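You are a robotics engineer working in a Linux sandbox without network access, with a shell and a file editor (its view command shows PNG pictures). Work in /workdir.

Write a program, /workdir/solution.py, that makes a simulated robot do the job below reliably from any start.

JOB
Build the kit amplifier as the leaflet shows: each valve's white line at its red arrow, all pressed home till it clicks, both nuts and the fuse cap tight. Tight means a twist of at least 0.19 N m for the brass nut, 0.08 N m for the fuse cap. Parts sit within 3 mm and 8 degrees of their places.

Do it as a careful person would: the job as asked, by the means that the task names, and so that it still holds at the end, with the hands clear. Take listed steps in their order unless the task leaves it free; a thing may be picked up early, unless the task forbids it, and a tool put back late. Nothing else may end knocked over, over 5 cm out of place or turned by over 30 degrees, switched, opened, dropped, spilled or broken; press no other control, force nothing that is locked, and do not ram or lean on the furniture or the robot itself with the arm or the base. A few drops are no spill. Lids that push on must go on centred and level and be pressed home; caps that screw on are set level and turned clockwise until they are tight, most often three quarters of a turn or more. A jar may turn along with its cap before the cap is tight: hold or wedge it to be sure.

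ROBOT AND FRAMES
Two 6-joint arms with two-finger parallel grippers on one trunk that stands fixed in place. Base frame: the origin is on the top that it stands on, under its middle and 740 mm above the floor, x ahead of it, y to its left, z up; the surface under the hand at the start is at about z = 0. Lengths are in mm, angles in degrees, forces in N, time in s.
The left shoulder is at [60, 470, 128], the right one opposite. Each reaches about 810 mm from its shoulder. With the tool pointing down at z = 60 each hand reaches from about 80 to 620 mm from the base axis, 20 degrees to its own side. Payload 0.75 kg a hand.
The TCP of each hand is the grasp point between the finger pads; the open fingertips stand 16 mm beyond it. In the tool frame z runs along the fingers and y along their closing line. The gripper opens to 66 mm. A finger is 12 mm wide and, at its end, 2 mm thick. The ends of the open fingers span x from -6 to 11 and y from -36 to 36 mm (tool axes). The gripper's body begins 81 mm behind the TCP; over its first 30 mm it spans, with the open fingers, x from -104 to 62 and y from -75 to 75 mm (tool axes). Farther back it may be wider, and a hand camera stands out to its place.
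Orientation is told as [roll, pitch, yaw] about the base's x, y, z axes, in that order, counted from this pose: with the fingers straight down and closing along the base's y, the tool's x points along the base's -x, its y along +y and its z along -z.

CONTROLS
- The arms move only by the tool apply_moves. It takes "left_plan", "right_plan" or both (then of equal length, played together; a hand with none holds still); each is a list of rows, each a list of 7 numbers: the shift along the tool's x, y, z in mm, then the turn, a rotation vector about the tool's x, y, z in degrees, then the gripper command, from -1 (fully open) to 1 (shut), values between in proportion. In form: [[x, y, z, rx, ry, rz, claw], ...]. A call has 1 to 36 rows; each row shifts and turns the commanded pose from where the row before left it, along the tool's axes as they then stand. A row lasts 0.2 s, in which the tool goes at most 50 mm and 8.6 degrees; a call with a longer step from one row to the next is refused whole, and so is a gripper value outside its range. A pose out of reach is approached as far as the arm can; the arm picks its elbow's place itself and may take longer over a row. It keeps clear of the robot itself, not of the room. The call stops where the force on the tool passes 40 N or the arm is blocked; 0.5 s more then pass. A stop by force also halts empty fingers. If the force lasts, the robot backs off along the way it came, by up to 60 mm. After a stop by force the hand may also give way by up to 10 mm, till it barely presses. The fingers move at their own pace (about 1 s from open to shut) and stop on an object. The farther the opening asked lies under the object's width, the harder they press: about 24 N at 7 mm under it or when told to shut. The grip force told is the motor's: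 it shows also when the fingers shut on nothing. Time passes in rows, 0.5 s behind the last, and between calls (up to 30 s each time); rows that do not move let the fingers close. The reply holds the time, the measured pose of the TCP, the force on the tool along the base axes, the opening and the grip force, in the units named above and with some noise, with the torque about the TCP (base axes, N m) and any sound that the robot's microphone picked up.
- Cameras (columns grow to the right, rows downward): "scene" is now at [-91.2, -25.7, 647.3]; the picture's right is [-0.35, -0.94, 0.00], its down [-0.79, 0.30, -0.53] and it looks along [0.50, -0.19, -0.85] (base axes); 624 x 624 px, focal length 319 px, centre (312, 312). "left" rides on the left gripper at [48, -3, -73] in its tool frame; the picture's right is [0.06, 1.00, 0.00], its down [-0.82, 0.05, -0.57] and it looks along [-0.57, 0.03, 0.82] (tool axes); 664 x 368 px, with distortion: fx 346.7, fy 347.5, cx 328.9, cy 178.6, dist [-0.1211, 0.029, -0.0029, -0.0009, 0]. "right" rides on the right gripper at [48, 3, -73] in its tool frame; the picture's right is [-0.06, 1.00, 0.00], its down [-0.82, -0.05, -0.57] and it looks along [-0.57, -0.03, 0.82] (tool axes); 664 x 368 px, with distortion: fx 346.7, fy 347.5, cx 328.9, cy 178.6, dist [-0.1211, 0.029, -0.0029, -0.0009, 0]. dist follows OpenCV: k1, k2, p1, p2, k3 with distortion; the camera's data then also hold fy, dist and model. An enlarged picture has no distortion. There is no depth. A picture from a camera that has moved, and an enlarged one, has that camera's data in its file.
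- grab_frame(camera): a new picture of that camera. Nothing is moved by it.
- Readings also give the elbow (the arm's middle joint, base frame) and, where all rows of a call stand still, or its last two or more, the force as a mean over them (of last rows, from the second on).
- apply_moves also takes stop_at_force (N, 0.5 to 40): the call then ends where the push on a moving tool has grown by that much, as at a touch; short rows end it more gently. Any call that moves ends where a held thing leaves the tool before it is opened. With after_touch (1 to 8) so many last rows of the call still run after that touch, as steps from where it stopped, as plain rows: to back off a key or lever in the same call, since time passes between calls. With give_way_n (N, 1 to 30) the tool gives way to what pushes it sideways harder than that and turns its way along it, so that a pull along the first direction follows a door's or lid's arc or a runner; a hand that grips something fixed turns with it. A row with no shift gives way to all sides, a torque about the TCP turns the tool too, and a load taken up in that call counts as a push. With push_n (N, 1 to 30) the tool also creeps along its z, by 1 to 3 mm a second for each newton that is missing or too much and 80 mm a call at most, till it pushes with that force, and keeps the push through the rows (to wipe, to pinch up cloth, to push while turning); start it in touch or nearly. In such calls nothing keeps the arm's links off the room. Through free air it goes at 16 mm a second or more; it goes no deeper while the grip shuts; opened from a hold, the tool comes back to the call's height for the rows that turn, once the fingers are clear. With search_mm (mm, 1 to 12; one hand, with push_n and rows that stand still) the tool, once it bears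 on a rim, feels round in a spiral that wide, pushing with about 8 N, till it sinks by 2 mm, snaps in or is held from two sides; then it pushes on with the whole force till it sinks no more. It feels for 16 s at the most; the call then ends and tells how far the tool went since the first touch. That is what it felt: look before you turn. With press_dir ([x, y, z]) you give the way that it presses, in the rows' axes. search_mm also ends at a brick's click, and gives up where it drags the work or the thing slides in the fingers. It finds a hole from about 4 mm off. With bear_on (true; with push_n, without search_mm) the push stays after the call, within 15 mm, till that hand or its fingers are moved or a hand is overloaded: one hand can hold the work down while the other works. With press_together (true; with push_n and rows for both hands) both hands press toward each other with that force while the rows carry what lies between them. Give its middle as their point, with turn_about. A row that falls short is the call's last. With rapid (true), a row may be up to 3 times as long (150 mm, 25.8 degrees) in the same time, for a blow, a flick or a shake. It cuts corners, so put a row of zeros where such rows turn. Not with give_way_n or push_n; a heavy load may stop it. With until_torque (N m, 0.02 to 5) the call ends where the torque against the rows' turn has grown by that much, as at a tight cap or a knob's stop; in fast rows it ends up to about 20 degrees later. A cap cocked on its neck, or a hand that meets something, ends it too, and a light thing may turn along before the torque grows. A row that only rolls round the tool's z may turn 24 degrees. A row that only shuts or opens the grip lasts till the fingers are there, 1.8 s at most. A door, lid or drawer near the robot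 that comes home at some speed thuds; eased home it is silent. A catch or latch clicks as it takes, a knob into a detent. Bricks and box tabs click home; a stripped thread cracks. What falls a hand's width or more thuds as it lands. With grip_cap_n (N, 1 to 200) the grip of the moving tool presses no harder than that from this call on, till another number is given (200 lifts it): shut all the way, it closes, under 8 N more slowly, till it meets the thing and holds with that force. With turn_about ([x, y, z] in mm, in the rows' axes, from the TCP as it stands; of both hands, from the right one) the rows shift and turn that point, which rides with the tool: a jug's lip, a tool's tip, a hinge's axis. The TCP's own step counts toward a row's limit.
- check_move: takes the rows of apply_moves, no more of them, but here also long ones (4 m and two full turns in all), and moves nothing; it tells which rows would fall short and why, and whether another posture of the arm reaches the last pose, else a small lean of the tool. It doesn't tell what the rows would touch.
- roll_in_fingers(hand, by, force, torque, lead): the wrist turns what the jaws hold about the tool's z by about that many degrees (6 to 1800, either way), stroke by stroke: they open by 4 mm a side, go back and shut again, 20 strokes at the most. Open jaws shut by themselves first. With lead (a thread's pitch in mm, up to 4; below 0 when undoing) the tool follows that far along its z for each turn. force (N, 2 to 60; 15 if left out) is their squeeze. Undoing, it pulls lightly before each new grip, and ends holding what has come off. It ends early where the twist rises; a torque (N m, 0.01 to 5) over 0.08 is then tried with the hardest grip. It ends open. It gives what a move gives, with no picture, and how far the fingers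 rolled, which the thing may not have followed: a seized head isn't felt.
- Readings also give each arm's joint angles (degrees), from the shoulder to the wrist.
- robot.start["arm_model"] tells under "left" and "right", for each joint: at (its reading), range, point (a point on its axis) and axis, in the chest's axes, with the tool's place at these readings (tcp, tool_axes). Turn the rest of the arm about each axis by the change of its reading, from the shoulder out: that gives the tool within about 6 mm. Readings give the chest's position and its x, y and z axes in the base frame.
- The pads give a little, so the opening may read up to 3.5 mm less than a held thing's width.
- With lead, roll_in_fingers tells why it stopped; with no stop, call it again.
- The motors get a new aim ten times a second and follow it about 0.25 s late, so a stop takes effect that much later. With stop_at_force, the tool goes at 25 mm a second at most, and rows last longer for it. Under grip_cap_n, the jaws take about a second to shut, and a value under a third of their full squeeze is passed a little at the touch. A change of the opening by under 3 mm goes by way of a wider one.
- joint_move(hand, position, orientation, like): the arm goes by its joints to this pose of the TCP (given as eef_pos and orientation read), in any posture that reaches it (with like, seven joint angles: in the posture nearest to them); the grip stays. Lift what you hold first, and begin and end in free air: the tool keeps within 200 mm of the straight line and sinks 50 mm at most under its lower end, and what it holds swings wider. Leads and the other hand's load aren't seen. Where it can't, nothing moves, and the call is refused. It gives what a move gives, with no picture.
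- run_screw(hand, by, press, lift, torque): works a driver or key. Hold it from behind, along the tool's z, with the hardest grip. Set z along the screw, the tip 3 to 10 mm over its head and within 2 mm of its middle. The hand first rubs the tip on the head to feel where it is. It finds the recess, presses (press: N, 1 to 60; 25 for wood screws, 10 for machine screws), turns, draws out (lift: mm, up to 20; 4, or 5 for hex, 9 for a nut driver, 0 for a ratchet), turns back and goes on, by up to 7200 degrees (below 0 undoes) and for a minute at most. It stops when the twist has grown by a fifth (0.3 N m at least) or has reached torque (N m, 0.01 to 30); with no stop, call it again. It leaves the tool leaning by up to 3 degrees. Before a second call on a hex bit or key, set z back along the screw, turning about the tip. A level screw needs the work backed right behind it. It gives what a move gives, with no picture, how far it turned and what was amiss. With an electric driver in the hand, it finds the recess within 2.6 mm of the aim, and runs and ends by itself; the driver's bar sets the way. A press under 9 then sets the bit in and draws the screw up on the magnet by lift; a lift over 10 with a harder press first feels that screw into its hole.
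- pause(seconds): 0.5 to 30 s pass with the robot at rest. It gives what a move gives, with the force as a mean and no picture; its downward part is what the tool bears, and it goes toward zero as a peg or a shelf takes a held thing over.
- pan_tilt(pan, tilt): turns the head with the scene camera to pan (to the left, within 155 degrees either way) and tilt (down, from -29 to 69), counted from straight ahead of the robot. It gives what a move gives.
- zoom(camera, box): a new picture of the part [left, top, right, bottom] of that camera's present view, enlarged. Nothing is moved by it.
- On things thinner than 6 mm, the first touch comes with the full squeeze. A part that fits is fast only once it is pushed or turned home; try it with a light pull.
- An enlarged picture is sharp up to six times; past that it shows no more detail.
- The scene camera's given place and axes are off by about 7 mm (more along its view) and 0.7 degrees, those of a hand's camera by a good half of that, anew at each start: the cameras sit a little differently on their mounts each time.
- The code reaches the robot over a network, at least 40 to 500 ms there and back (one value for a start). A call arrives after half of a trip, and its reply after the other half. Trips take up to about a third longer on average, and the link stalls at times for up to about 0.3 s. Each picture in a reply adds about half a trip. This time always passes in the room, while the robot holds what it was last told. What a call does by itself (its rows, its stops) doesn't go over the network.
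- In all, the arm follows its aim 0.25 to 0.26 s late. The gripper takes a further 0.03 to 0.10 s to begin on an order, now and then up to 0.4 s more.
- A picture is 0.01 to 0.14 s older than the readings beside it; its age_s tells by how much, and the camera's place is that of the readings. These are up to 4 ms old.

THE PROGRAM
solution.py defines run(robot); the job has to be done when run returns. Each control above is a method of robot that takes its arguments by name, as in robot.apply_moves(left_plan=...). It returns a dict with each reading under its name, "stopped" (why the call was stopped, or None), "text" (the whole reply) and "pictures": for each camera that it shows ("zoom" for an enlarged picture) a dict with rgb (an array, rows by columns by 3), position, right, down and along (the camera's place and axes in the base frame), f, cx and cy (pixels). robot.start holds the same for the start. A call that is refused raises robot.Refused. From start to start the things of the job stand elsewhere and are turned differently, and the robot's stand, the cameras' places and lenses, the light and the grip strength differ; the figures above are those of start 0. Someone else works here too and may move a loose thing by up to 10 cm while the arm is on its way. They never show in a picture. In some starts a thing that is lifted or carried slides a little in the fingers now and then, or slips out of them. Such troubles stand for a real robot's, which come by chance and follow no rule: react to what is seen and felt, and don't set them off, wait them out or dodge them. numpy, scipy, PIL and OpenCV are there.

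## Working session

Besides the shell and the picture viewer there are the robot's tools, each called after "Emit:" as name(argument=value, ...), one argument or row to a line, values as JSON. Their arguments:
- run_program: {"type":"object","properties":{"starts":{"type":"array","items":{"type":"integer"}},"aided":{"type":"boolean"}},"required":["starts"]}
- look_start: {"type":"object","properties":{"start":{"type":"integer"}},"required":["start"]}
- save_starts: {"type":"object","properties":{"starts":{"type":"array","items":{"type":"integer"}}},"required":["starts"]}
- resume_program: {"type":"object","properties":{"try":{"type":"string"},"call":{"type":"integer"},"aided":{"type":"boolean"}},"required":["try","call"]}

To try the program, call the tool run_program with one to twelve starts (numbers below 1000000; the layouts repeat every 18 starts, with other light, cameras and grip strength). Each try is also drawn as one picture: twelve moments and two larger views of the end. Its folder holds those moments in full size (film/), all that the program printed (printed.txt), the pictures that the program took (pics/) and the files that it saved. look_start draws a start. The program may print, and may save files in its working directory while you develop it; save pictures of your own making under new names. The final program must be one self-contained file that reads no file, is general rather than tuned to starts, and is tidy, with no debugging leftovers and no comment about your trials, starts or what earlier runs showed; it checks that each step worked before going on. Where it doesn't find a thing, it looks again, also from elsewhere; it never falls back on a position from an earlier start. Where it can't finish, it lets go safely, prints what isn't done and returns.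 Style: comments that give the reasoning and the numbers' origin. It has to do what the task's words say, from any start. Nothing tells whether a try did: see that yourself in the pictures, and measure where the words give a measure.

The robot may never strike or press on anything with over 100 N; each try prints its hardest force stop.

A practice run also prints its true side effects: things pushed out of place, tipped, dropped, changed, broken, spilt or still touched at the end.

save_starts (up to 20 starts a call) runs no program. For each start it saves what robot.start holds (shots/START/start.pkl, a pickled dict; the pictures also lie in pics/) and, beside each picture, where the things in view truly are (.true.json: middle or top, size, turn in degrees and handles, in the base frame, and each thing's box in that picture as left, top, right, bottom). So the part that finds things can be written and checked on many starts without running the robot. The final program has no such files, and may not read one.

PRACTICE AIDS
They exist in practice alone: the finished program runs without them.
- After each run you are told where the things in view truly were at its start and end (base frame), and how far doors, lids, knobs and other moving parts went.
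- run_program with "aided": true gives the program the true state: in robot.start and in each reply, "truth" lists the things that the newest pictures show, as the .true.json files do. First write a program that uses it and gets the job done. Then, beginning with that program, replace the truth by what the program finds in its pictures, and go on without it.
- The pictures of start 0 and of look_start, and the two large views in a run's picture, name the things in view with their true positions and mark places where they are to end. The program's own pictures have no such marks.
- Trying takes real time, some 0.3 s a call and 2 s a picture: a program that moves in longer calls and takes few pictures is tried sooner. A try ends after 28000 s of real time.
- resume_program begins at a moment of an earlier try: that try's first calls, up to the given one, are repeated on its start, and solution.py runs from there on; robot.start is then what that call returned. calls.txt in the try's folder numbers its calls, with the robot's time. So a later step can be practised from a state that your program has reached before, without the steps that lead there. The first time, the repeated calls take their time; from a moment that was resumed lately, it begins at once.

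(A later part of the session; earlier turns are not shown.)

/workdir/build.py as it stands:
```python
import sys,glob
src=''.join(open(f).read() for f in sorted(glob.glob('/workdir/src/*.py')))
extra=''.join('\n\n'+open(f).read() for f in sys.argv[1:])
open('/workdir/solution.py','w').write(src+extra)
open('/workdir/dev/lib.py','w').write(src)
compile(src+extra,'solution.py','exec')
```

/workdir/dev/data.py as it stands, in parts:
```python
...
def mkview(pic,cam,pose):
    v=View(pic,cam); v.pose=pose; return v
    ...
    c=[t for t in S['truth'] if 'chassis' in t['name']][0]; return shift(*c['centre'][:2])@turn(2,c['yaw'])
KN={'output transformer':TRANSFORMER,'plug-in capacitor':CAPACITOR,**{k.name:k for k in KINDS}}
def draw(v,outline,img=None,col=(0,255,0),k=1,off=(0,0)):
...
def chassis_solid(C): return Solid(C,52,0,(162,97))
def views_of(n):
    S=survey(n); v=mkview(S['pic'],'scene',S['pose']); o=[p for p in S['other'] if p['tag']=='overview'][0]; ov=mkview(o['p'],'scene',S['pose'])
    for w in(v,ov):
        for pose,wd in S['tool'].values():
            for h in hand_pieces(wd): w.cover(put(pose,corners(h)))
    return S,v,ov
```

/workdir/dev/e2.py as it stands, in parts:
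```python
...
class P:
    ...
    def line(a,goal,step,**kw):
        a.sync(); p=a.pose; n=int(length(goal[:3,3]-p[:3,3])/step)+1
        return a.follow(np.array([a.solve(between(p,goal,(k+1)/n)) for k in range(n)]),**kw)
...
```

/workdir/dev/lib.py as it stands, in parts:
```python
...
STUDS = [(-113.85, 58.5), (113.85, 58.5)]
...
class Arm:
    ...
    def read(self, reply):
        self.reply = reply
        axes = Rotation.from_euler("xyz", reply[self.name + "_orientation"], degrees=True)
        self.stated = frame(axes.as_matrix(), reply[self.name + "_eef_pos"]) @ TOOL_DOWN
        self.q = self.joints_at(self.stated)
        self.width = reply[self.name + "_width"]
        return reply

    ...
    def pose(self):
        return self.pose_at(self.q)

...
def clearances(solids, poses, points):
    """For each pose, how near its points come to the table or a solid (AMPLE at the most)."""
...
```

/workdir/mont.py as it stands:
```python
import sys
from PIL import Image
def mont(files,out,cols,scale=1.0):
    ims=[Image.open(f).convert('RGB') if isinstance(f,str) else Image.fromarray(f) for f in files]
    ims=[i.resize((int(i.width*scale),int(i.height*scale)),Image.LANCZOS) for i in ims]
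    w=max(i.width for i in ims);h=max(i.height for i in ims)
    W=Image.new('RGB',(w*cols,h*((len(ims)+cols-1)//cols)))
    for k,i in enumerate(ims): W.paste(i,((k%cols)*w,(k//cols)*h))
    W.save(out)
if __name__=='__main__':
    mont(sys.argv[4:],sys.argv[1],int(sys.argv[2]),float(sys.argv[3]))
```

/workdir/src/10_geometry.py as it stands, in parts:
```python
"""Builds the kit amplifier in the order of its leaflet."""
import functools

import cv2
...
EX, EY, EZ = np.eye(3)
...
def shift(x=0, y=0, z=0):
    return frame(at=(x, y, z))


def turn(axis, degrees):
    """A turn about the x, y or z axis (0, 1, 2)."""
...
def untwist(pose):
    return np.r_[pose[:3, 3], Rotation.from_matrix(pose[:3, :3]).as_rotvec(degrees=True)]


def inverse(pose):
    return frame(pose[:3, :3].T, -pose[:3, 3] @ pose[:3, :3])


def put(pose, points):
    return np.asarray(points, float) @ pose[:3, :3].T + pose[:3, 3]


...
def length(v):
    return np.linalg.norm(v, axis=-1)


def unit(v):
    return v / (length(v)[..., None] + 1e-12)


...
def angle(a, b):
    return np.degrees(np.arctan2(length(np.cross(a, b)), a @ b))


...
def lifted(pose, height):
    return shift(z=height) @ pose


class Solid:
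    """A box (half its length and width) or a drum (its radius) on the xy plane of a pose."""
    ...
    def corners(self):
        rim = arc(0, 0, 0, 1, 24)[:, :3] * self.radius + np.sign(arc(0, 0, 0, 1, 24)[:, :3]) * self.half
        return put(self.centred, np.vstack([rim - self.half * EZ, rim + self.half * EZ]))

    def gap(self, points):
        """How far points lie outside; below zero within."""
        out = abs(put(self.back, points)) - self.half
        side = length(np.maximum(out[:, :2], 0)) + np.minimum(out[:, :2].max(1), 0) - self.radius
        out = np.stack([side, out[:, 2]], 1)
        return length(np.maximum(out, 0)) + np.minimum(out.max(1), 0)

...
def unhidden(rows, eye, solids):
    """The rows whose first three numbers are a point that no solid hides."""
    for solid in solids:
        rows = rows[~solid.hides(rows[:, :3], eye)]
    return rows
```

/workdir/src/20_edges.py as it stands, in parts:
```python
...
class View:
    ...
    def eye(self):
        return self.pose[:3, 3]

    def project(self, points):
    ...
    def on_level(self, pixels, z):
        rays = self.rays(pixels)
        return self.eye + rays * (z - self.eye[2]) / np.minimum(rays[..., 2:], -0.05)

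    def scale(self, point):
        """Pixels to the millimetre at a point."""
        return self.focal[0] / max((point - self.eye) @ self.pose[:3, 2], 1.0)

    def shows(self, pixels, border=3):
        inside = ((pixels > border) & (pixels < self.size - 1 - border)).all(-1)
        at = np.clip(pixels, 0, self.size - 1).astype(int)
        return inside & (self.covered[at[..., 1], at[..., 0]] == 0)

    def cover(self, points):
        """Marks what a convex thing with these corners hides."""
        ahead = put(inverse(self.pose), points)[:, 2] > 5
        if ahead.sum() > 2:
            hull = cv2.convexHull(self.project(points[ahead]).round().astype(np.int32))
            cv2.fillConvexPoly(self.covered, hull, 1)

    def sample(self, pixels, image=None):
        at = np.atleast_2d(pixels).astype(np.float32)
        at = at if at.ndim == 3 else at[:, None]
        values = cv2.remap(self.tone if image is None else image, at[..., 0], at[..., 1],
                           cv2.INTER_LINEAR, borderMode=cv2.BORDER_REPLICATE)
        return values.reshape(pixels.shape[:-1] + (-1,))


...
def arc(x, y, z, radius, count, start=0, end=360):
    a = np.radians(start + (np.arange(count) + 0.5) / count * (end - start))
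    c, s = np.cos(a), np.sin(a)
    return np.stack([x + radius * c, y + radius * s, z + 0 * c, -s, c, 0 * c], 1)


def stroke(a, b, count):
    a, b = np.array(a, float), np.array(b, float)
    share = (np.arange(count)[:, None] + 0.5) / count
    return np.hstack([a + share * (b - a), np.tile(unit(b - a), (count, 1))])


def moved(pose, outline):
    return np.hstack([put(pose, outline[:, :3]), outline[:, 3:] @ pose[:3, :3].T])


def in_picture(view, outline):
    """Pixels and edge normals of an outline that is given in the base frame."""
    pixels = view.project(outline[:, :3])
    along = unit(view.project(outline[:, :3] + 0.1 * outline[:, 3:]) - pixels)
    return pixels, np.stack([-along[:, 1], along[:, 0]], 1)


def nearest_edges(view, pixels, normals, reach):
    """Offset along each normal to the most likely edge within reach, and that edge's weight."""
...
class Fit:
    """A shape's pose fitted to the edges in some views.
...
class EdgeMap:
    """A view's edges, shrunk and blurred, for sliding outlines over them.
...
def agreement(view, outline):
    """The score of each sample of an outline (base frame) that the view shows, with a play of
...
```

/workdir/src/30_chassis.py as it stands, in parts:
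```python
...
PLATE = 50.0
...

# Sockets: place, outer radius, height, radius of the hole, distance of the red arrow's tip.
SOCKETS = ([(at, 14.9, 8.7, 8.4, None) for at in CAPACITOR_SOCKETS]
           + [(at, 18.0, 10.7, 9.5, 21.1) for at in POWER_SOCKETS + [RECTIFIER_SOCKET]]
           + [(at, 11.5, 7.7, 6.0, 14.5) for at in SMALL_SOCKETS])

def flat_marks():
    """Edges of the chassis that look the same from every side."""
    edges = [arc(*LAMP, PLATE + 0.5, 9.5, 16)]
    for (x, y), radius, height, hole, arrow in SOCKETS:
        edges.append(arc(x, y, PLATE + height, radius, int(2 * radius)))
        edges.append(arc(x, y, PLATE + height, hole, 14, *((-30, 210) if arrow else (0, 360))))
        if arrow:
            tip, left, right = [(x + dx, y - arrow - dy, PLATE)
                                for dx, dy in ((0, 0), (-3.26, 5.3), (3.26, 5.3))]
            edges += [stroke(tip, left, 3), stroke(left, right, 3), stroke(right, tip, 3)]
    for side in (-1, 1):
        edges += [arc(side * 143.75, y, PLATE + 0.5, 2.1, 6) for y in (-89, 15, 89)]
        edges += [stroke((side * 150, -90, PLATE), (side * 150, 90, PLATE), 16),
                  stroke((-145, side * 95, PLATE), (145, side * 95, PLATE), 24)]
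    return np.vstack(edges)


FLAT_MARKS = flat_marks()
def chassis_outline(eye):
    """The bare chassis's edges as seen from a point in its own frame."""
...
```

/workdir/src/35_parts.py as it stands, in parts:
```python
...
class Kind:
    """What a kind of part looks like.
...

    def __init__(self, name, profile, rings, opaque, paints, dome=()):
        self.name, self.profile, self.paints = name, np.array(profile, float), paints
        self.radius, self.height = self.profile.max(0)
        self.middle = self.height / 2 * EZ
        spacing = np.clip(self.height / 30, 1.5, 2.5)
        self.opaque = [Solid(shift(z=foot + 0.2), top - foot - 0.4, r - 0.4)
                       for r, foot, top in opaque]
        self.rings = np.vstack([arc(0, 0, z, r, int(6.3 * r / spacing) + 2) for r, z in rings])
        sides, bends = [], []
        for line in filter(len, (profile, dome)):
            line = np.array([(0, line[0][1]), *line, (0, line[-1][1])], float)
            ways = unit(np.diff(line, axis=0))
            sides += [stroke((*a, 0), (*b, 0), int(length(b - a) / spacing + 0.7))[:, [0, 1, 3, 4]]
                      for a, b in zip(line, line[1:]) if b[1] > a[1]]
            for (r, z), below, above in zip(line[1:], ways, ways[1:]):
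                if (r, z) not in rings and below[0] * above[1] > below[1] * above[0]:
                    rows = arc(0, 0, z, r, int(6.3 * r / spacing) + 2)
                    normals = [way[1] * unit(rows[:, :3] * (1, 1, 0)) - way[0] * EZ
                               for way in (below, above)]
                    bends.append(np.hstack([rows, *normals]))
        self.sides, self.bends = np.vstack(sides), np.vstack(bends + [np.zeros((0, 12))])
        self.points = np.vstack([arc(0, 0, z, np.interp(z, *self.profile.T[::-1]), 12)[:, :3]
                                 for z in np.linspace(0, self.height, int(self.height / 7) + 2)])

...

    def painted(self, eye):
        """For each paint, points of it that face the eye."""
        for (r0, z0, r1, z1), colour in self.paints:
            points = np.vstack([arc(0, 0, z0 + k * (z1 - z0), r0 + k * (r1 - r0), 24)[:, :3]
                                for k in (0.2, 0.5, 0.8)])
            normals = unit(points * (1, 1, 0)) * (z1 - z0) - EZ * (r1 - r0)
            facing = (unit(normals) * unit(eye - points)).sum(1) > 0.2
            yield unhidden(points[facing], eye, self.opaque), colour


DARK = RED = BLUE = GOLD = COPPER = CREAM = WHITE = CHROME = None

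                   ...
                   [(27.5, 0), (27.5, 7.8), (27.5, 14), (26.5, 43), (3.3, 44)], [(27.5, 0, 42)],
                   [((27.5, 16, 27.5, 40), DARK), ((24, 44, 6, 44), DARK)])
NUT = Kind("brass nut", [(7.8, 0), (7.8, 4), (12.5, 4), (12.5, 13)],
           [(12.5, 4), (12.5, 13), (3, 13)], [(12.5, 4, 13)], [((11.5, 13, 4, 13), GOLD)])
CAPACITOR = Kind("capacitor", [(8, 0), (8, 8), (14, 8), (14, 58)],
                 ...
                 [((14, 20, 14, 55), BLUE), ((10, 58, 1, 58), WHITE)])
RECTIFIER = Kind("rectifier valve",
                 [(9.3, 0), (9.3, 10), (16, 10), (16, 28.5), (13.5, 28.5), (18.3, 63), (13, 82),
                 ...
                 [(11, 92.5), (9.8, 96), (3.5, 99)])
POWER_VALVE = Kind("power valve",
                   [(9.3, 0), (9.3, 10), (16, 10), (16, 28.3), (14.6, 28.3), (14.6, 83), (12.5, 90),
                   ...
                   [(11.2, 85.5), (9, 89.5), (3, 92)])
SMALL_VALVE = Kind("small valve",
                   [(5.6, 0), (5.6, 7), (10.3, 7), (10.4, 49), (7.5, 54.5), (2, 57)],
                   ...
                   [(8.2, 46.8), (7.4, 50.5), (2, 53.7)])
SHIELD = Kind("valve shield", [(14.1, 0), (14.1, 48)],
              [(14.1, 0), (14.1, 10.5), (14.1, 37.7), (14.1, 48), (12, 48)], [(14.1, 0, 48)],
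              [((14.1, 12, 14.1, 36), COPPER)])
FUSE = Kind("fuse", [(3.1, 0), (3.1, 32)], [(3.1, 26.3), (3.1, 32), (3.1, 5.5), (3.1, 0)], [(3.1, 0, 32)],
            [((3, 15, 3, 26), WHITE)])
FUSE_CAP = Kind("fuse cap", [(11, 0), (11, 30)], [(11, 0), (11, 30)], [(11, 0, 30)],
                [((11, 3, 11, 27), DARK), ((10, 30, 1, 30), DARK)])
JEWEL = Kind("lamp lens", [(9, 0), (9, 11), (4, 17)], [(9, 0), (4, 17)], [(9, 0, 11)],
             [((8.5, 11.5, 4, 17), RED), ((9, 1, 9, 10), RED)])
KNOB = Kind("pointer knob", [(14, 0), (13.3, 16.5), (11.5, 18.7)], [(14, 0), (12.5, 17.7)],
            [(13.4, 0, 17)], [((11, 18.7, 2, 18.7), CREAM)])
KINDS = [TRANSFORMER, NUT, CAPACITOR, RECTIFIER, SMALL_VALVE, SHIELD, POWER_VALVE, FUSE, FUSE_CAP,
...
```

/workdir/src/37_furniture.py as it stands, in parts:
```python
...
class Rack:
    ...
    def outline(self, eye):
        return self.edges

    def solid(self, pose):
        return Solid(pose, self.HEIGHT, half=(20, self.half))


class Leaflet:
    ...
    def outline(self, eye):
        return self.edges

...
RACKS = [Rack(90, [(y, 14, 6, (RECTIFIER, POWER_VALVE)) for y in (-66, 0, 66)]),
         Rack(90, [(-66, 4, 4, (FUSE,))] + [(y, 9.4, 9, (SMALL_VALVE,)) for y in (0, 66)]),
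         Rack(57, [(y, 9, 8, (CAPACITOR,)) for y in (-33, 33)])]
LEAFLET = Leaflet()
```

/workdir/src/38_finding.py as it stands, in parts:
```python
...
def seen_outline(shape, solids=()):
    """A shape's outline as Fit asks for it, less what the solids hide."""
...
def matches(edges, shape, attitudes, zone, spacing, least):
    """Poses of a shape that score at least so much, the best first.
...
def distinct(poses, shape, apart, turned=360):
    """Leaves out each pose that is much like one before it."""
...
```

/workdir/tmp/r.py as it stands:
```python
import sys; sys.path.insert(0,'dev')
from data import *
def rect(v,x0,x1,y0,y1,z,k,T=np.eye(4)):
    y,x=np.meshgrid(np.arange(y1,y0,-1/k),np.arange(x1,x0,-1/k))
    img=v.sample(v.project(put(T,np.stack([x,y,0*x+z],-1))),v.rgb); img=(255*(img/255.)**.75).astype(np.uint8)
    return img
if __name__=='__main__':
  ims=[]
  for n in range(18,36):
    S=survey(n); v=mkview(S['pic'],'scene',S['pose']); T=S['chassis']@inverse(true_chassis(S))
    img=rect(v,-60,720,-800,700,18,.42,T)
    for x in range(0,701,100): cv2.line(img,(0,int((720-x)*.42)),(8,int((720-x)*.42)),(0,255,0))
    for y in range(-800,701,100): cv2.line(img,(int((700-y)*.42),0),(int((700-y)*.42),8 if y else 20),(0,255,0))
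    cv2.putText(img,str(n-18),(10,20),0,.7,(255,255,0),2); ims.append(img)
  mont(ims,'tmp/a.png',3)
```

```bash
cd /workdir && python3 - <<'E'
s=open('src/30_chassis.py').read()
a=s.index('STUDS = '); b=s.index('# Sockets: place')
s=s[:a]+'''STUDS = [(-113, 58), (113, 58)]
CAPACITOR_SOCKETS = [(-53, 62), (53, 62)]
RECTIFIER_SOCKET = (0, 56)
POWER_SOCKETS = [(-100, -12), (100, -12)]
SMALL_SOCKETS = [(-35, -8), (35, -8)]
SHAFTS = [(-29, -65), (29, -65)]
LAMP, FUSE_HOLDER = (-115, -67), (115, -67)

'''+s[b:]
s=s.replace('arc(side * 143.75, y, PLATE + 0.5, 2.1, 6) for y in (-89, 15, 89)','arc(side * 142.8, y, PLATE + 0.5, 2.1, 6) for y in (-88.4, 14.9, 88.4)')
open('src/30_chassis.py','w').write(s)
E
python3 build.py; cat > tmp/c2.py <<'E'
import sys; sys.path[:0]=['dev','tmp']
from data import *
from r import rect
np.set_printoptions(precision=2)
acc=0; acc2=0; R=[]
for n in range(18,36):
    S,v,ov=views_of(n); C=S['chassis']; out=lambda v,p: chassis_outline(put(inverse(p),v.eye))
    f=Fit([v],out,C,(3,3,6,.3,.3,1),(4,3,2,2)); print(n,round(f.support,2),untwist(inverse(C)@f.pose))
    o=FLAT_MARKS; px,nm=in_picture(v,moved(f.pose,o)); d,w=nearest_edges(v,px,nm,3); hit=put(inverse(f.pose),v.on_level(px+d[:,None]*nm,put(f.pose,o[:,:3])[:,2:]))
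    R.append(((hit-o[:,:3])*np.cross(o[:,3:],EZ)).sum(1))
    acc=acc+rect(v,-110,110,-175,175,50,5,f.pose@turn(2,90)).astype(float)
R=np.median(R,0); i=0
def grp(name,k):
    global i; r=R[i:i+k]; nrm=np.cross(FLAT_MARKS[i:i+k,3:],EZ)[:,:2]; i+=k; print(name,np.linalg.lstsq(np.c_[nrm,r*0+1],r,rcond=1e-3)[0],end=' | ')
grp('lamp',16); print()
for at,r,h,hole,arrow in SOCKETS:
    grp(str(at),int(2*r)); grp('hole',14)
    if arrow: grp('arrow',9)
    print()
for s in(-1,1):
    for y in range(3): grp('screw',6)
    print(R[i:i+16].mean(),R[i+16:i+40].mean()); i+=40
img=(acc/18).astype(np.uint8)
for p in FLAT_MARKS[FLAT_MARKS[:,2]<51]: cv2.circle(img,(int((175+p[0])*5),int((110-p[1])*5)),1,(0,255,0),-1)
mont([img],'tmp/a.png',1)
E
python3 tmp/c2.py
```

```text
18 0.88 [-1.04  1.1   2.61  0.15 -0.3   0.09]
19 0.86 [-0.88 -1.55  3.53  0.01 -0.18 -0.07]
20 0.79 [-0.03 -2.59  3.51 -0.11 -0.07 -0.04]
21 0.82 [ 0.11 -2.23  3.49  0.1  -0.17 -0.06]
22 0.79 [-0.19 -2.15  3.82  0.17 -0.03 -0.  ]
23 0.86 [-1.18 -0.09  2.4   0.02 -0.26 -0.05]
24 0.84 [-0.22 -2.17  3.58 -0.02 -0.21 -0.09]
25 0.83 [ 0.01 -2.27  2.96 -0.29 -0.01 -0.02]
26 0.85 [ 0.08 -2.52  3.79  0.09 -0.11 -0.05]
27 0.85 [-0.32 -2.17  3.48  0.11 -0.1  -0.06]
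28 0.86 [ 0.15 -2.22  3.84  0.12 -0.11 -0.03]
29 0.81 [ 0.42  2.19  3.66  0.1   0.14 -0.05]
30 0.78 [ 1.63 -0.85  3.06 -0.03  0.09  0.02]
31 0.84 [-0.07 -2.28  3.65  0.08 -0.09 -0.04]
32 0.85 [-0.31 -2.22  3.53  0.14 -0.1  -0.05]
33 0.86 [ 0.01 -2.47  3.13 -0.19  0.08  0.04]
34 0.89 [-0.87  0.16  1.93 -0.01 -0.36  0.01]
35 0.89 [-1.6   0.81  2.79  0.11 -0.18  0.04]
lamp [-0.17  0.02  0.04] | 
(-53, 62) [-0.1  -0.01 -0.17] | hole [-0.02  0.16 -0.06] | 
(53, 62) [-0.04 -0.05 -0.18] | hole [-0.05  0.1  -0.04] | 
(-100, -12) [-0.06 -0.11 -0.09] | hole [-0.04 -0.05  0.01] | arrow [-0.05 -0.01 -0.1 ] | 
(100, -12) [-0.02 -0.13 -0.12] | hole [ 0.04 -0.03 -0.02] | arrow [ 0.07 -0.03 -0.1 ] | 
(0, 56) [-0.07  0.06 -0.24] | hole [-0.01  0.14 -0.02] | arrow [-0.06  0.19 -0.05] | 
(-35, -8) [-0.03 -0.11 -0.1 ] | hole [-0.   -0.01  0.02] | arrow [-0.01 -0.1  -0.09] | 
(35, -8) [-0.01 -0.11 -0.11] | hole [ 0.03 -0.04  0.04] | arrow [ 0.02 -0.09 -0.09] | 
screw [-0.02  0.27 -0.09] | screw [-0.04  0.23 -0.01] | screw [-0.18 -0.03 -0.12] | 0.29777048971766995 -0.1999572340847261
screw [ 0.03 -0.14  0.25] | screw [ 0.1   0.37 -0.24] | screw [ 0.11 -0.09 -0.27] | 0.09516645834310948 0.6016240965409955
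```

View /workdir/tmp/a.png

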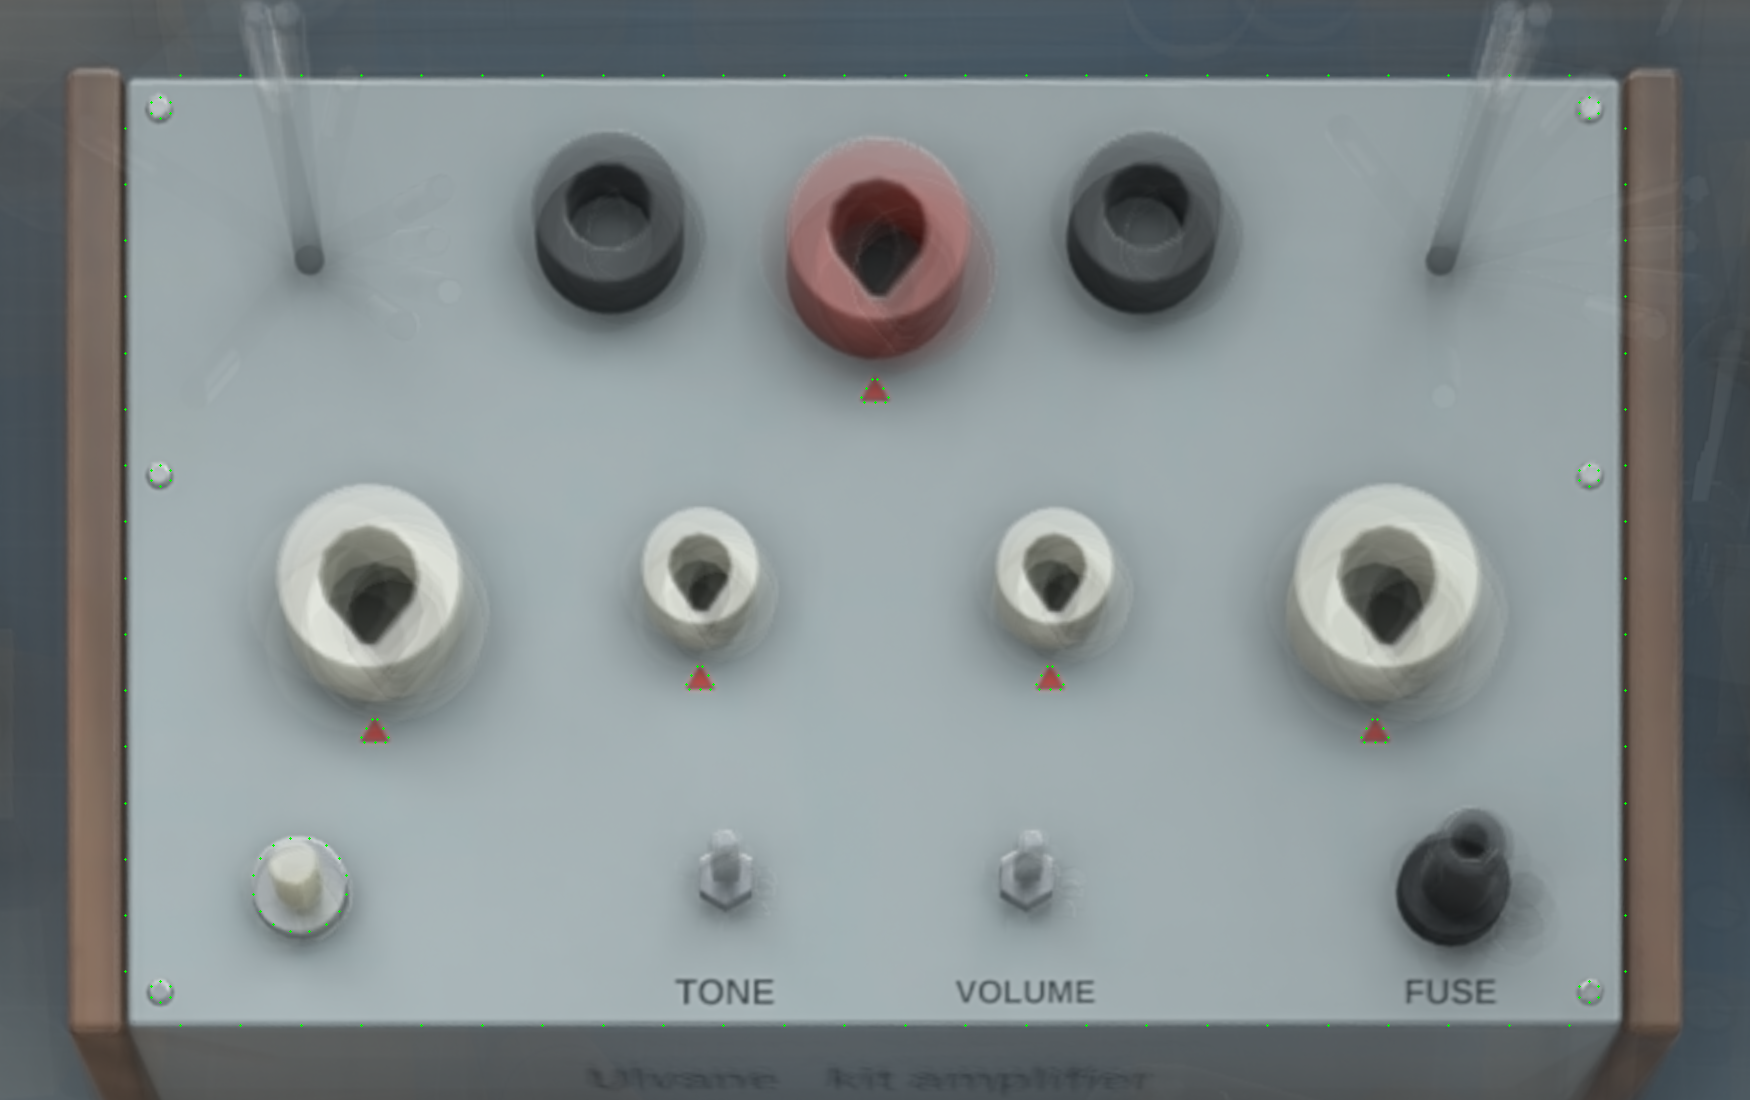

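```bash
cd /workdir && cat > tmp/c3.py <<'E'
import sys; sys.path[:0]=['dev','tmp']
from data import *
V=[]
for n in range(18,36):
    S,v,ov=views_of(n); out=lambda v,p: chassis_outline(put(inverse(p),v.eye))
    for w,C in [(v,S['chassis'])]+[(mkview(p['p'],p['cam'],p['pose']),p['chassis']) for p in S['cal'] if p['cam']!='scene']:
        f=Fit([w],out,C,(3,3,6,.5,.5,1),(4,3,2,2))
        if f.support>.6: w.pose=inverse(f.pose)@w.pose; w.tone=None; V.append(w)
print(len(V))
ims=[]
for at,zs in(((-30,-66),(53,62,65,68)),((30,-66),(53,62,65,68)),(LAMP,(52,57,59,61)),(FUSE_HOLDER,(54,66,68,70)),(STUDS[0],(100,104,106,108))):
  for z in zs:
    y,x=np.meshgrid(np.arange(12,-12,-.08),np.arange(-12,12,.08),indexing='ij'); P=np.stack([x+at[0],y+at[1],0*x+z],-1); acc=[]
    for w in V:
        c=np.array([*at,z]); u=w.project(c)
        if w.shows(u,30) and w.scale(c)>1.5: acc.append(w.sample(w.project(P),w.rgb))
    img=np.mean(acc,0).astype(np.uint8); cv2.putText(img,'%s z%d n%d'%(at,z,len(acc)),(4,14),0,.5,(255,255,0))
    for k in range(-10,11):
        cv2.circle(img,(int(150+k*12.5),150),1,(0,255,0),-1); cv2.circle(img,(150,int(150+k*12.5)),1,(0,255,0),-1)
    ims.append(img)
mont(ims,'tmp/a.png',4)
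E
python3 tmp/c3.py
```

```text
180
```

View /workdir/tmp/a.png

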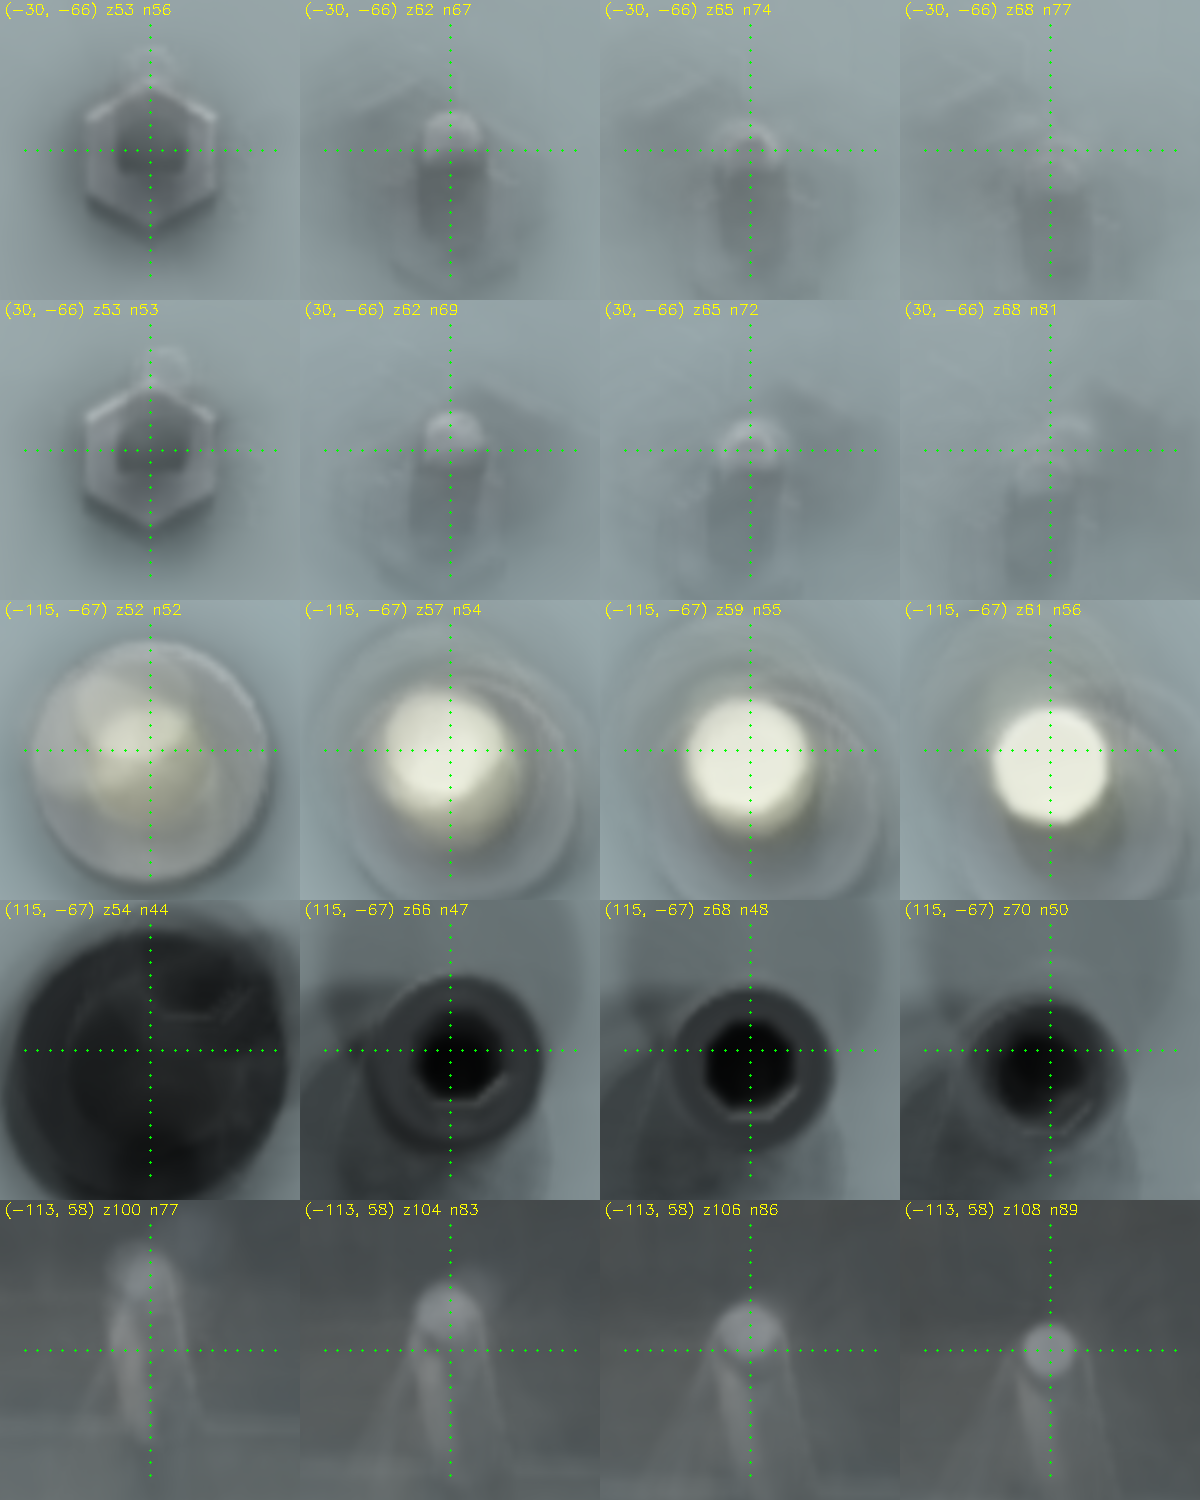

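```bash
cd /workdir
python3 - <<'E'
s=open('src/30_chassis.py').read()
s=s.replace('SHAFTS = [(-29, -65), (29, -65)]','SHAFTS = [(-30, -66), (30, -66)]').replace('(-115, -67), (115, -67)','(-115, -68), (115, -68)')
s=s.replace('edges = [arc(*LAMP, PLATE + 0.5, 9.5, 16)]','''edges = [arc(*LAMP, 51.5, 9.5, 16), arc(*LAMP, 61, 4.6, 12),
             arc(*FUSE_HOLDER, 68, 6.5, 12), arc(*FUSE_HOLDER, 68, 3.7, 8)]
    edges += [stroke((x + s * 5.2, y - 2.5, 52), (x + s * 5.2, y + 2.5, 52), 3)
              for x, y in SHAFTS for s in (-1, 1)]''')
s=s.replace('side * 150,','side * 149.8,').replace('side * 95,','side * 94.6,')
s=s.replace('[(at, 14.9, 8.7, 8.4, None)','[(at, 14.75, 8.7, 8.4, None)').replace('(at, 18.0, 10.7, 9.5, 21.1)','(at, 17.9, 10.7, 9.5, 21.1)').replace('(at, 11.5, 7.7, 6.0, 14.5)','(at, 11.4, 7.7, 6.0, 14.5)')
open('src/30_chassis.py','w').write(s)

s=open('src/35_parts.py').read()
s=s.replace('DARK = RED = BLUE = GOLD = COPPER = CREAM = WHITE = CHROME = None','''# A colour is a range of log(red / green), log(blue / green) and log(brightness), wide enough for
# sun and shade and for the cameras' colour casts.
DARK = (-0.35, 0.4), (-0.5, 0.3), (0, 4.2)
SLATE = (-0.2, 0.1), (-0.1, 0.18), (3.2, 4.8)
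CHROME = (-0.2, 0.08), (-0.12, 0.12), (3.8, 5.4)
WHITE = (-0.18, 0.16), (-0.18, 0.12), (4.3, 6)
CREAM = (-0.13, 0.12), (-0.24, 0.02), (4.85, 6)
GOLD = (-0.05, 0.33), (-1.15, -0.6), (3.8, 5.6)
COPPER = (0.45, 0.8), (-1.25, -0.45), (3.4, 4.8)
RED = (0.8, 2), (-0.55, 0.3), (2.8, 4.8)
BLUE = (-0.8, 0.1), (0.25, 0.8), (3.3, 4.6)
WOOD = (0.05, 0.32), (-0.5, -0.1), (4, 5.4)''')
s=s.replace('((24, 44, 6, 44), DARK)','((24, 44, 6, 44), SLATE)').replace('((10, 30, 1, 30), DARK)','((10, 30, 1, 30), SLATE)')
s=s.replace('''    def __init__(self, name, profile, rings, opaque, paints, dome=()):
        self.name, self.profile, self.paints = name, np.array(profile, float), paints
''','''    def __init__(self, name, count, profile, rings, opaque, paints, dome=()):
        self.name, self.count, self.paints = name, count, paints
        self.profile = np.array(profile, float)
''')
for n,c in (('transformer',2),('brass nut',2),('capacitor',2),('rectifier valve',1),('power valve',2),('small valve',2),('valve shield',2),('fuse',1),('fuse cap',1),('lamp lens',1),('pointer knob',2)):
    s=s.replace('Kind("%s",'%n,'Kind("%s", %d,'%(n,c))
s=s.replace('''    def painted(self, eye):''','''    def solid(self, pose):
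        return Solid(pose, self.height, self.radius)

    def painted(self, eye):''')
s=s.replace('[((11.5, 13, 4, 13), GOLD)]','[((11.5, 13, 4, 13), GOLD), ((8.5, 4, 11.5, 4), GOLD)]')
s=s.replace('[((11, 18.7, 2, 18.7), CREAM)]','[((11, 18.7, 2, 18.7), CREAM), ((14, 1, 13.4, 16), WHITE)]')
s=s.replace('[((14.1, 12, 14.1, 36), COPPER)]','[((14.1, 12, 14.1, 36), COPPER), ((14, 48, 12, 48), COPPER)]')
s=s.replace('[(9, 0), (4, 17)], [(9, 0, 11)]','[(9, 0), (9, 11)], [(9, 0, 11), (6, 11, 14)]')
open('src/35_parts.py','w').write(s)

s=open('src/37_furniture.py').read()
s=s.replace('''    def solid(self, pose):
        return Solid(pose, self.HEIGHT''','''    def painted(self, eye):
        return [(stroke((x, -self.half, self.HEIGHT), (x, self.half, self.HEIGHT), 20)[:, :3], WOOD)
                for x in (-17, 17)]

    def solid(self, pose):
        return Solid(pose, self.HEIGHT''')
s=s.replace('''    def solid(self, pose):
        return Solid(pose @ self.BOARD''','''    def painted(self, eye):
        return [(put(self.BOARD, stroke(a, b, 20)[:, :3]), WHITE) for a, b in (
            ((0, -215, 5), (0, -100, 5)), ((0, 100, 5), (0, 215, 5)), ((0, -200, 295), (0, -130, 295)),
            ((0, -213, 20), (0, -213, 300)), ((0, 213, 20), (0, 213, 300)))]

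    def solid(self, pose):
        return Solid(pose @ self.BOARD''')
open('src/37_furniture.py','w').write(s)

s=open('src/38_finding.py').read()
a=s.index('FLAT = ')
s=s[:a]+'''def likeness(views, shape, pose, solids=()):
    """How well the views show a shape at a pose: 0.5 to 0.9 if it is there, else under 0.45.

    That is its edges' mean score, less up to 0.4 for wrong colours. A glimpse counts less.
    """
    scores, misses = [], [0.0]
    for view in views:
        scores.append(agreement(view, moved(pose, seen_outline(shape, solids)(view, pose))))
        for points, colour in shape.painted(put(inverse(pose), view.eye)):
            pixels = view.project(unhidden(put(pose, points), view.eye, solids))
            pixels = pixels[view.shows(pixels)]
            if len(pixels) > 3:
                red, green, blue = np.log(view.sample(pixels, view.rgb) + 6.0).T
                tint = np.median([red - green, blue - green, (red + green + blue) / 3], axis=1)
                misses.append(abs(tint - np.clip(tint, *np.transpose(colour))) @ (1.5, 1.5, 0.4))
    scores = np.concatenate(scores)
    whole = len(shape.outline(put(inverse(pose), views[0].eye)))
    return scores.sum() / max(len(scores), 0.4 * whole, 25) - min(sum(misses), 0.4)


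def find_furniture(views, shape, yaws, zone, count, others=()):
    """Poses of up to so many of a large thing that stands flat, and not where the others do."""
    edges = EdgeMap(views[0], max(3 * views[0].scale(300 * EX), 1.5))
    found = []
    for pose in matches(edges, shape, [turn(2, yaw) for yaw in yaws], zone, 110, 0.06)[:40]:
        pose = Fit(views, seen_outline(shape), pose, (8, 8, 0.01, 0.01, 0.01, 5), (8, 6, 4, 3, 2)).pose
        if all(other.gap(put(pose, [shape.middle - EZ]))[0] > 10 for other in others):
            found.append((likeness(views, shape, pose), pose))
    found = [pose for score, pose in sorted(found, key=lambda entry: -entry[0]) if score > 0.5]
    return distinct(found, shape, 400)[:count]


def rested(kind, pose, eye, supports):
    """One picture tells distance poorly: slides a pose along the line of sight till it rests."""
    sight = unit(put(pose, kind.middle) - eye)
    poses = [shift(*(far * sight)) @ pose for far in np.arange(-30, 30, 0.5)]
    touching = clearances(supports, poses, kind.points) < 0
    return poses[touching.argmax()] if touching.any() else pose


def tipped(kind):
    """Attitudes of a part that has fallen: flat, propped on something, or on its head."""
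    attitudes = [turn(2, yaw) @ turn(1, tilt) for tilt in ((90, 65) if kind.height > 50 else (90,))
                 for yaw in np.arange(0, 360, 7.5 if kind.height > 30 else 15)]
    attitudes += [turn(1, 180)] * int(kind.profile[-1, 0] > 8)
    return [lifted(pose, -put(pose, kind.points)[:, 2].min()) for pose in attitudes]


class Part:
    """A part and where it is."""

    def __init__(self, kind, pose, score=0.0):
        self.kind, self.pose, self.score = kind, pose, score

    @property
    def centre(self):
        return put(self.pose, self.kind.middle)

    @property
    def solid(self):
        return self.kind.solid(self.pose)

    def overlaps(self, other):
        return any(b.solid.gap(put(a.pose, a.kind.points * (0.5, 0.5, 1)))[12:-12].min() < -1
                   for a, b in ((self, other), (other, self)))


STANDING, FALLEN = (4, 4, 0.01, 0.01, 0.01, 0.01), (6, 6, 6, 8, 8, 0.01)


def find_parts(view, wanted, zone, supports, racks, known):
    """The parts that a view shows in a zone, no more of a kind than wanted says.

    supports are the solids of the furniture, racks the racks with their poses, and known the
    parts that are accounted for. What stands clearly is taken first; the kinds that are still
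    missing then are sought in every attitude, among the edges that nothing explains.
    """
    def sightings(kind, poses, spread):
        for pose in poses:
            hiding = [solid for solid in supports + [part.solid for part in known + found]
                      if angle(solid.centred[:3, 3] - view.eye, pose[:3, 3] - view.eye) < 35]
            pose = Fit([view], seen_outline(kind, hiding), pose, spread, reaches).pose
            if spread is FALLEN:
                pose = rested(kind, pose, view.eye, supports)
            part = Part(kind, pose, likeness([view], kind, pose, hiding))
            if all(solid.gap(part.centre[None] + 4 * EZ)[0] > 0 for solid in supports):
                yield part

    def take(parts, least):
        for part in sorted(parts, key=lambda part: -part.score):
            if (part.score > least and part.kind in missing()
                    and not any(part.overlaps(other) for other in known + found)):
                found.append(part)

    def missing():
        return [kind for kind in wanted if sum(part.kind is kind for part in found) < wanted[kind]]

    def standing(kind):
        poses = distinct(matches(edges, kind, [np.eye(4)], zone, spacing, 0.2), kind, 3)[:10]
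        return poses + [pose @ shift(0, y, z) for rack, pose in racks
                        for y, _, z, kinds in rack.holes if kind in kinds]

    ground = view.on_level(view.centre, 0)
    scale, spacing = view.scale(ground), min(length(ground - view.eye) / 14, 45)
    found, reaches = [], np.maximum(scale / 1.7, 1) * np.array([4, 3, 2, 2])
    view = view.without(supports[len(racks):])
    edges = EdgeMap(view, 1.1 * scale)
    take([part for kind in missing() for part in sightings(kind, standing(kind), STANDING)], 0.6)
    if missing():
        edges = EdgeMap(view.without([part.solid for part in known + found]), 1.7 * scale)
        parts = []
        for kind in missing():
            poses = distinct(matches(edges, kind, tipped(kind), zone, 2 * spacing, 0.15), kind, 6, 12)
            parts += [*sightings(kind, poses[:25], FALLEN), *sightings(kind, standing(kind), STANDING)]
        take(parts, 0.42)
        view.rest = parts
    return found
'''
open('src/38_finding.py','w').write(s)
s=open('src/20_edges.py').read()
s=s.replace('''    def sample(self, pixels, image=None):''','''    def without(self, solids):
        """The same view with what these solids fill left out."""
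        view = copy.copy(self)
        view.field, view.covered = self.field, self.covered.copy()
        for solid in solids:
            view.cover(solid.corners())
        return view

    def sample(self, pixels, image=None):''')
s=s.replace('''        at = np.atleast_2d(pixels).astype(np.float32)
''','''        at = np.atleast_2d(pixels).astype(np.float32)
''')
open('src/20_edges.py','w').write(s)
s=open('src/10_geometry.py').read()
s=s.replace('import functools\n','import copy\nimport functools\n',1)
open('src/10_geometry.py','w').write(s)
E
python3 build.py; cat > tmp/f1.py <<'E'
import sys; sys.path[:0]=['dev','tmp']
from data import *
np.set_printoptions(precision=2)
R={}
for n in range(18,36):
    S,v,ov=views_of(n); t=time.time(); img=ov.rgb.copy()
    L=find_furniture([ov,v],LEAFLET,range(-30,31,3),(350,750,-500,1000),2); print(n,'L',[(np.round(untwist(p)[[0,1,5]]).tolist(),round(float(likeness([ov,v],LEAFLET,p)),2)) for p in L],round(time.time()-t,1),end=' ')
    R[n]=dict(L=L,R=[]); so=[chassis_solid(S['chassis'])]
    for k in RACKS:
        P=find_furniture([v],k,range(-6,7,2),(0,600,-650,500),1,so); print('R',[(np.round(untwist(p)[[0,1,5]]).tolist(),round(float(likeness([v],k,p)),2)) for p in P],end=' ')
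        R[n]['R']+=P; so+=[k.solid(p) for p in P]
    print(round(time.time()-t,1))
pickle.dump(R,open('tmp/furn.pkl','wb'))
E
python3 tmp/f1.py
```

```text
18 L [([512.0, -323.0, -1.0], 0.74), ([627.0, 558.0, 2.0], 0.72)] 2.5 R [([399.0, -507.0, 1.0], 0.88)] R [([313.0, -508.0, 0.0], 0.88)] R [([304.0, 36.0, 0.0], 0.97)] 8.3
19 L [([495.0, 620.0, 0.0], 0.81), ([525.0, -127.0, -2.0], 0.79)] 3.1 R [([399.0, -406.0, 0.0], 0.8)] R [([313.0, -406.0, 0.0], 0.8)] R [([306.0, 137.0, 0.0], 0.98)] 7.8
20 L [([496.0, 61.0, 8.0], 0.79), ([499.0, 716.0, -0.0], 0.75)] 3.0 R [([395.0, -309.0, -0.0], 0.87)] R [([309.0, -309.0, -0.0], 0.67)] R [([306.0, 234.0, -0.0], 0.98)] 8.2
21 L [([499.0, 55.0, -4.0], 0.81), ([507.0, 724.0, -0.0], 0.69)] 2.9 R [([392.0, -307.0, -0.0], 0.95)] R [([306.0, -306.0, -0.0], 0.81)] R [([303.0, 236.0, -0.0], 0.97)] 8.3
22 L [([468.0, 68.0, 1.0], 0.74), ([698.0, 424.0, -0.0], 0.55)] 2.2 R [([350.0, -305.0, -0.0], 0.82)] R [([264.0, -305.0, -0.0], 0.69)] R [([261.0, 238.0, -0.0], 0.97)] 7.3
23 L [([506.0, 720.0, -1.0], 0.82), ([522.0, -73.0, -2.0], 0.79)] 3.2 R [([390.0, -313.0, -1.0], 0.92)] R [([304.0, -311.0, -1.0], 0.91)] R [([307.0, 232.0, -1.0], 0.98)] 8.7
24 L [([451.0, 665.0, 4.0], 0.83), ([475.0, -87.0, 4.0], 0.74)] 3.1 R [([350.0, -361.0, -0.0], 0.92)] R [([264.0, -360.0, -0.0], 0.81)] R [([263.0, 183.0, -0.0], 0.98)] 7.4
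25 L [([495.0, 724.0, 1.0], 0.83), ([505.0, -0.0, -0.0], 0.73)] 2.7 R [([399.0, -305.0, 0.0], 0.78)] R [([313.0, -305.0, 0.0], 0.89)] R [([306.0, 237.0, 0.0], 0.98)] 6.9
26 L [([496.0, 718.0, 6.0], 0.79), ([478.0, -75.0, -0.0], 0.76)] 2.0 R [([399.0, -309.0, -0.0], 0.82)] R [([313.0, -309.0, -0.0], 0.83)] R [([309.0, 234.0, -0.0], 0.99)] 6.3
27 L [([499.0, 674.0, -0.0], 0.84), ([523.0, -98.0, -8.0], 0.62)] 3.1 R [([390.0, -360.0, -0.0], 0.8)] R [([305.0, -359.0, -0.0], 0.7)] R [([303.0, 184.0, -0.0], 0.98)] 9.0
28 L [([470.0, -168.0, 6.0], 0.79), ([436.0, 674.0, 1.0], 0.74)] 3.3 R [([348.0, -354.0, 1.0], 0.82)] R [([263.0, -356.0, 1.0], 0.82)] R [([251.0, 187.0, 1.0], 0.98)] 9.4
29 L [([490.0, 619.0, 5.0], 0.77), ([522.0, -26.0, 1.0], 0.74)] 3.7 R [([398.0, -406.0, 0.0], 0.68)] R [([312.0, -405.0, 0.0], 0.91)] R [([307.0, 138.0, 0.0], 0.98)] 9.6
30 L [([502.0, 616.0, 0.0], 0.82), ([502.0, -50.0, -4.0], 0.79)] 2.7 R [([399.0, -409.0, -0.0], 0.95)] R [([313.0, -408.0, -0.0], 0.81)] R [([310.0, 134.0, -0.0], 0.98)] 7.6
31 L [([500.0, 733.0, 1.0], 0.83), ([535.0, -7.0, 6.0], 0.75)] 2.6 R [([402.0, -304.0, 0.0], 0.95)] R [([316.0, -304.0, 0.0], 0.81)] R [([309.0, 239.0, 0.0], 0.97)] 6.9
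32 L [([486.0, -37.0, 5.0], 0.72), ([499.0, 679.0, 1.0], 0.69)] 2.6 R [([400.0, -354.0, 1.0], 0.8)] R [([315.0, -354.0, 1.0], 0.69)] R [([304.0, 188.0, 1.0], 0.98)] 7.7
33 L [([531.0, 91.0, 1.0], 0.77)] 2.8 R [([398.0, -310.0, -1.0], 0.82)] R [([312.0, -309.0, -0.0], 0.94)] R [([310.0, 233.0, -0.0], 0.96)] 7.1
34 L [([488.0, 729.0, 0.0], 0.79), ([508.0, 122.0, -9.0], 0.74)] 2.1 R [([396.0, -303.0, 0.0], 0.82)] R [([310.0, -304.0, 0.0], 0.92)] R [([301.0, 239.0, 0.0], 0.98)] 6.3
35 L [([493.0, 722.0, 5.0], 0.81), ([503.0, -26.0, -3.0], 0.67)] 2.3 R [([401.0, -307.0, 0.0], 0.94)] R [([316.0, -308.0, 0.0], 0.67)] R [([308.0, 236.0, 0.0], 0.98)] 6.9
```

```bash
cd /workdir && cat > tmp/l1.py <<'E'
import sys; sys.path[:0]=['dev','tmp']
from data import *
ims=[]
for n,g in((19,(525,-127,-2)),(18,(489,517,1)),(30,(502,-50,-4)),(19,(495,621,0))):
    S,v,ov=views_of(n); p=shift(*g[:2])@turn(2,g[2]); y,z=np.meshgrid(np.arange(240,-240,-.5),np.arange(325,-15,-.5)); P=put(p@LEAFLET.BOARD,np.stack([0*y,y,z],-1))
    a=ov.sample(ov.project(P),ov.rgb); u=v.project(P); ok=((u>2)&(u<v.size-2)).all(-1); a[ok]=v.sample(u,v.rgb)[ok]
    for zz in range(0,320,10): cv2.line(a,(0,650-2*zz),(8 if zz%50 else 20,650-2*zz),(0,255,0))
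    for yy in range(-230,240,10): cv2.line(a,(480-2*yy,679),(480-2*yy,670 if yy%50 else 660),(0,255,0))
    ims.append(a)
mont(ims,'tmp/a.png',2)
E
python3 tmp/l1.py
```

```text
(no output)
```

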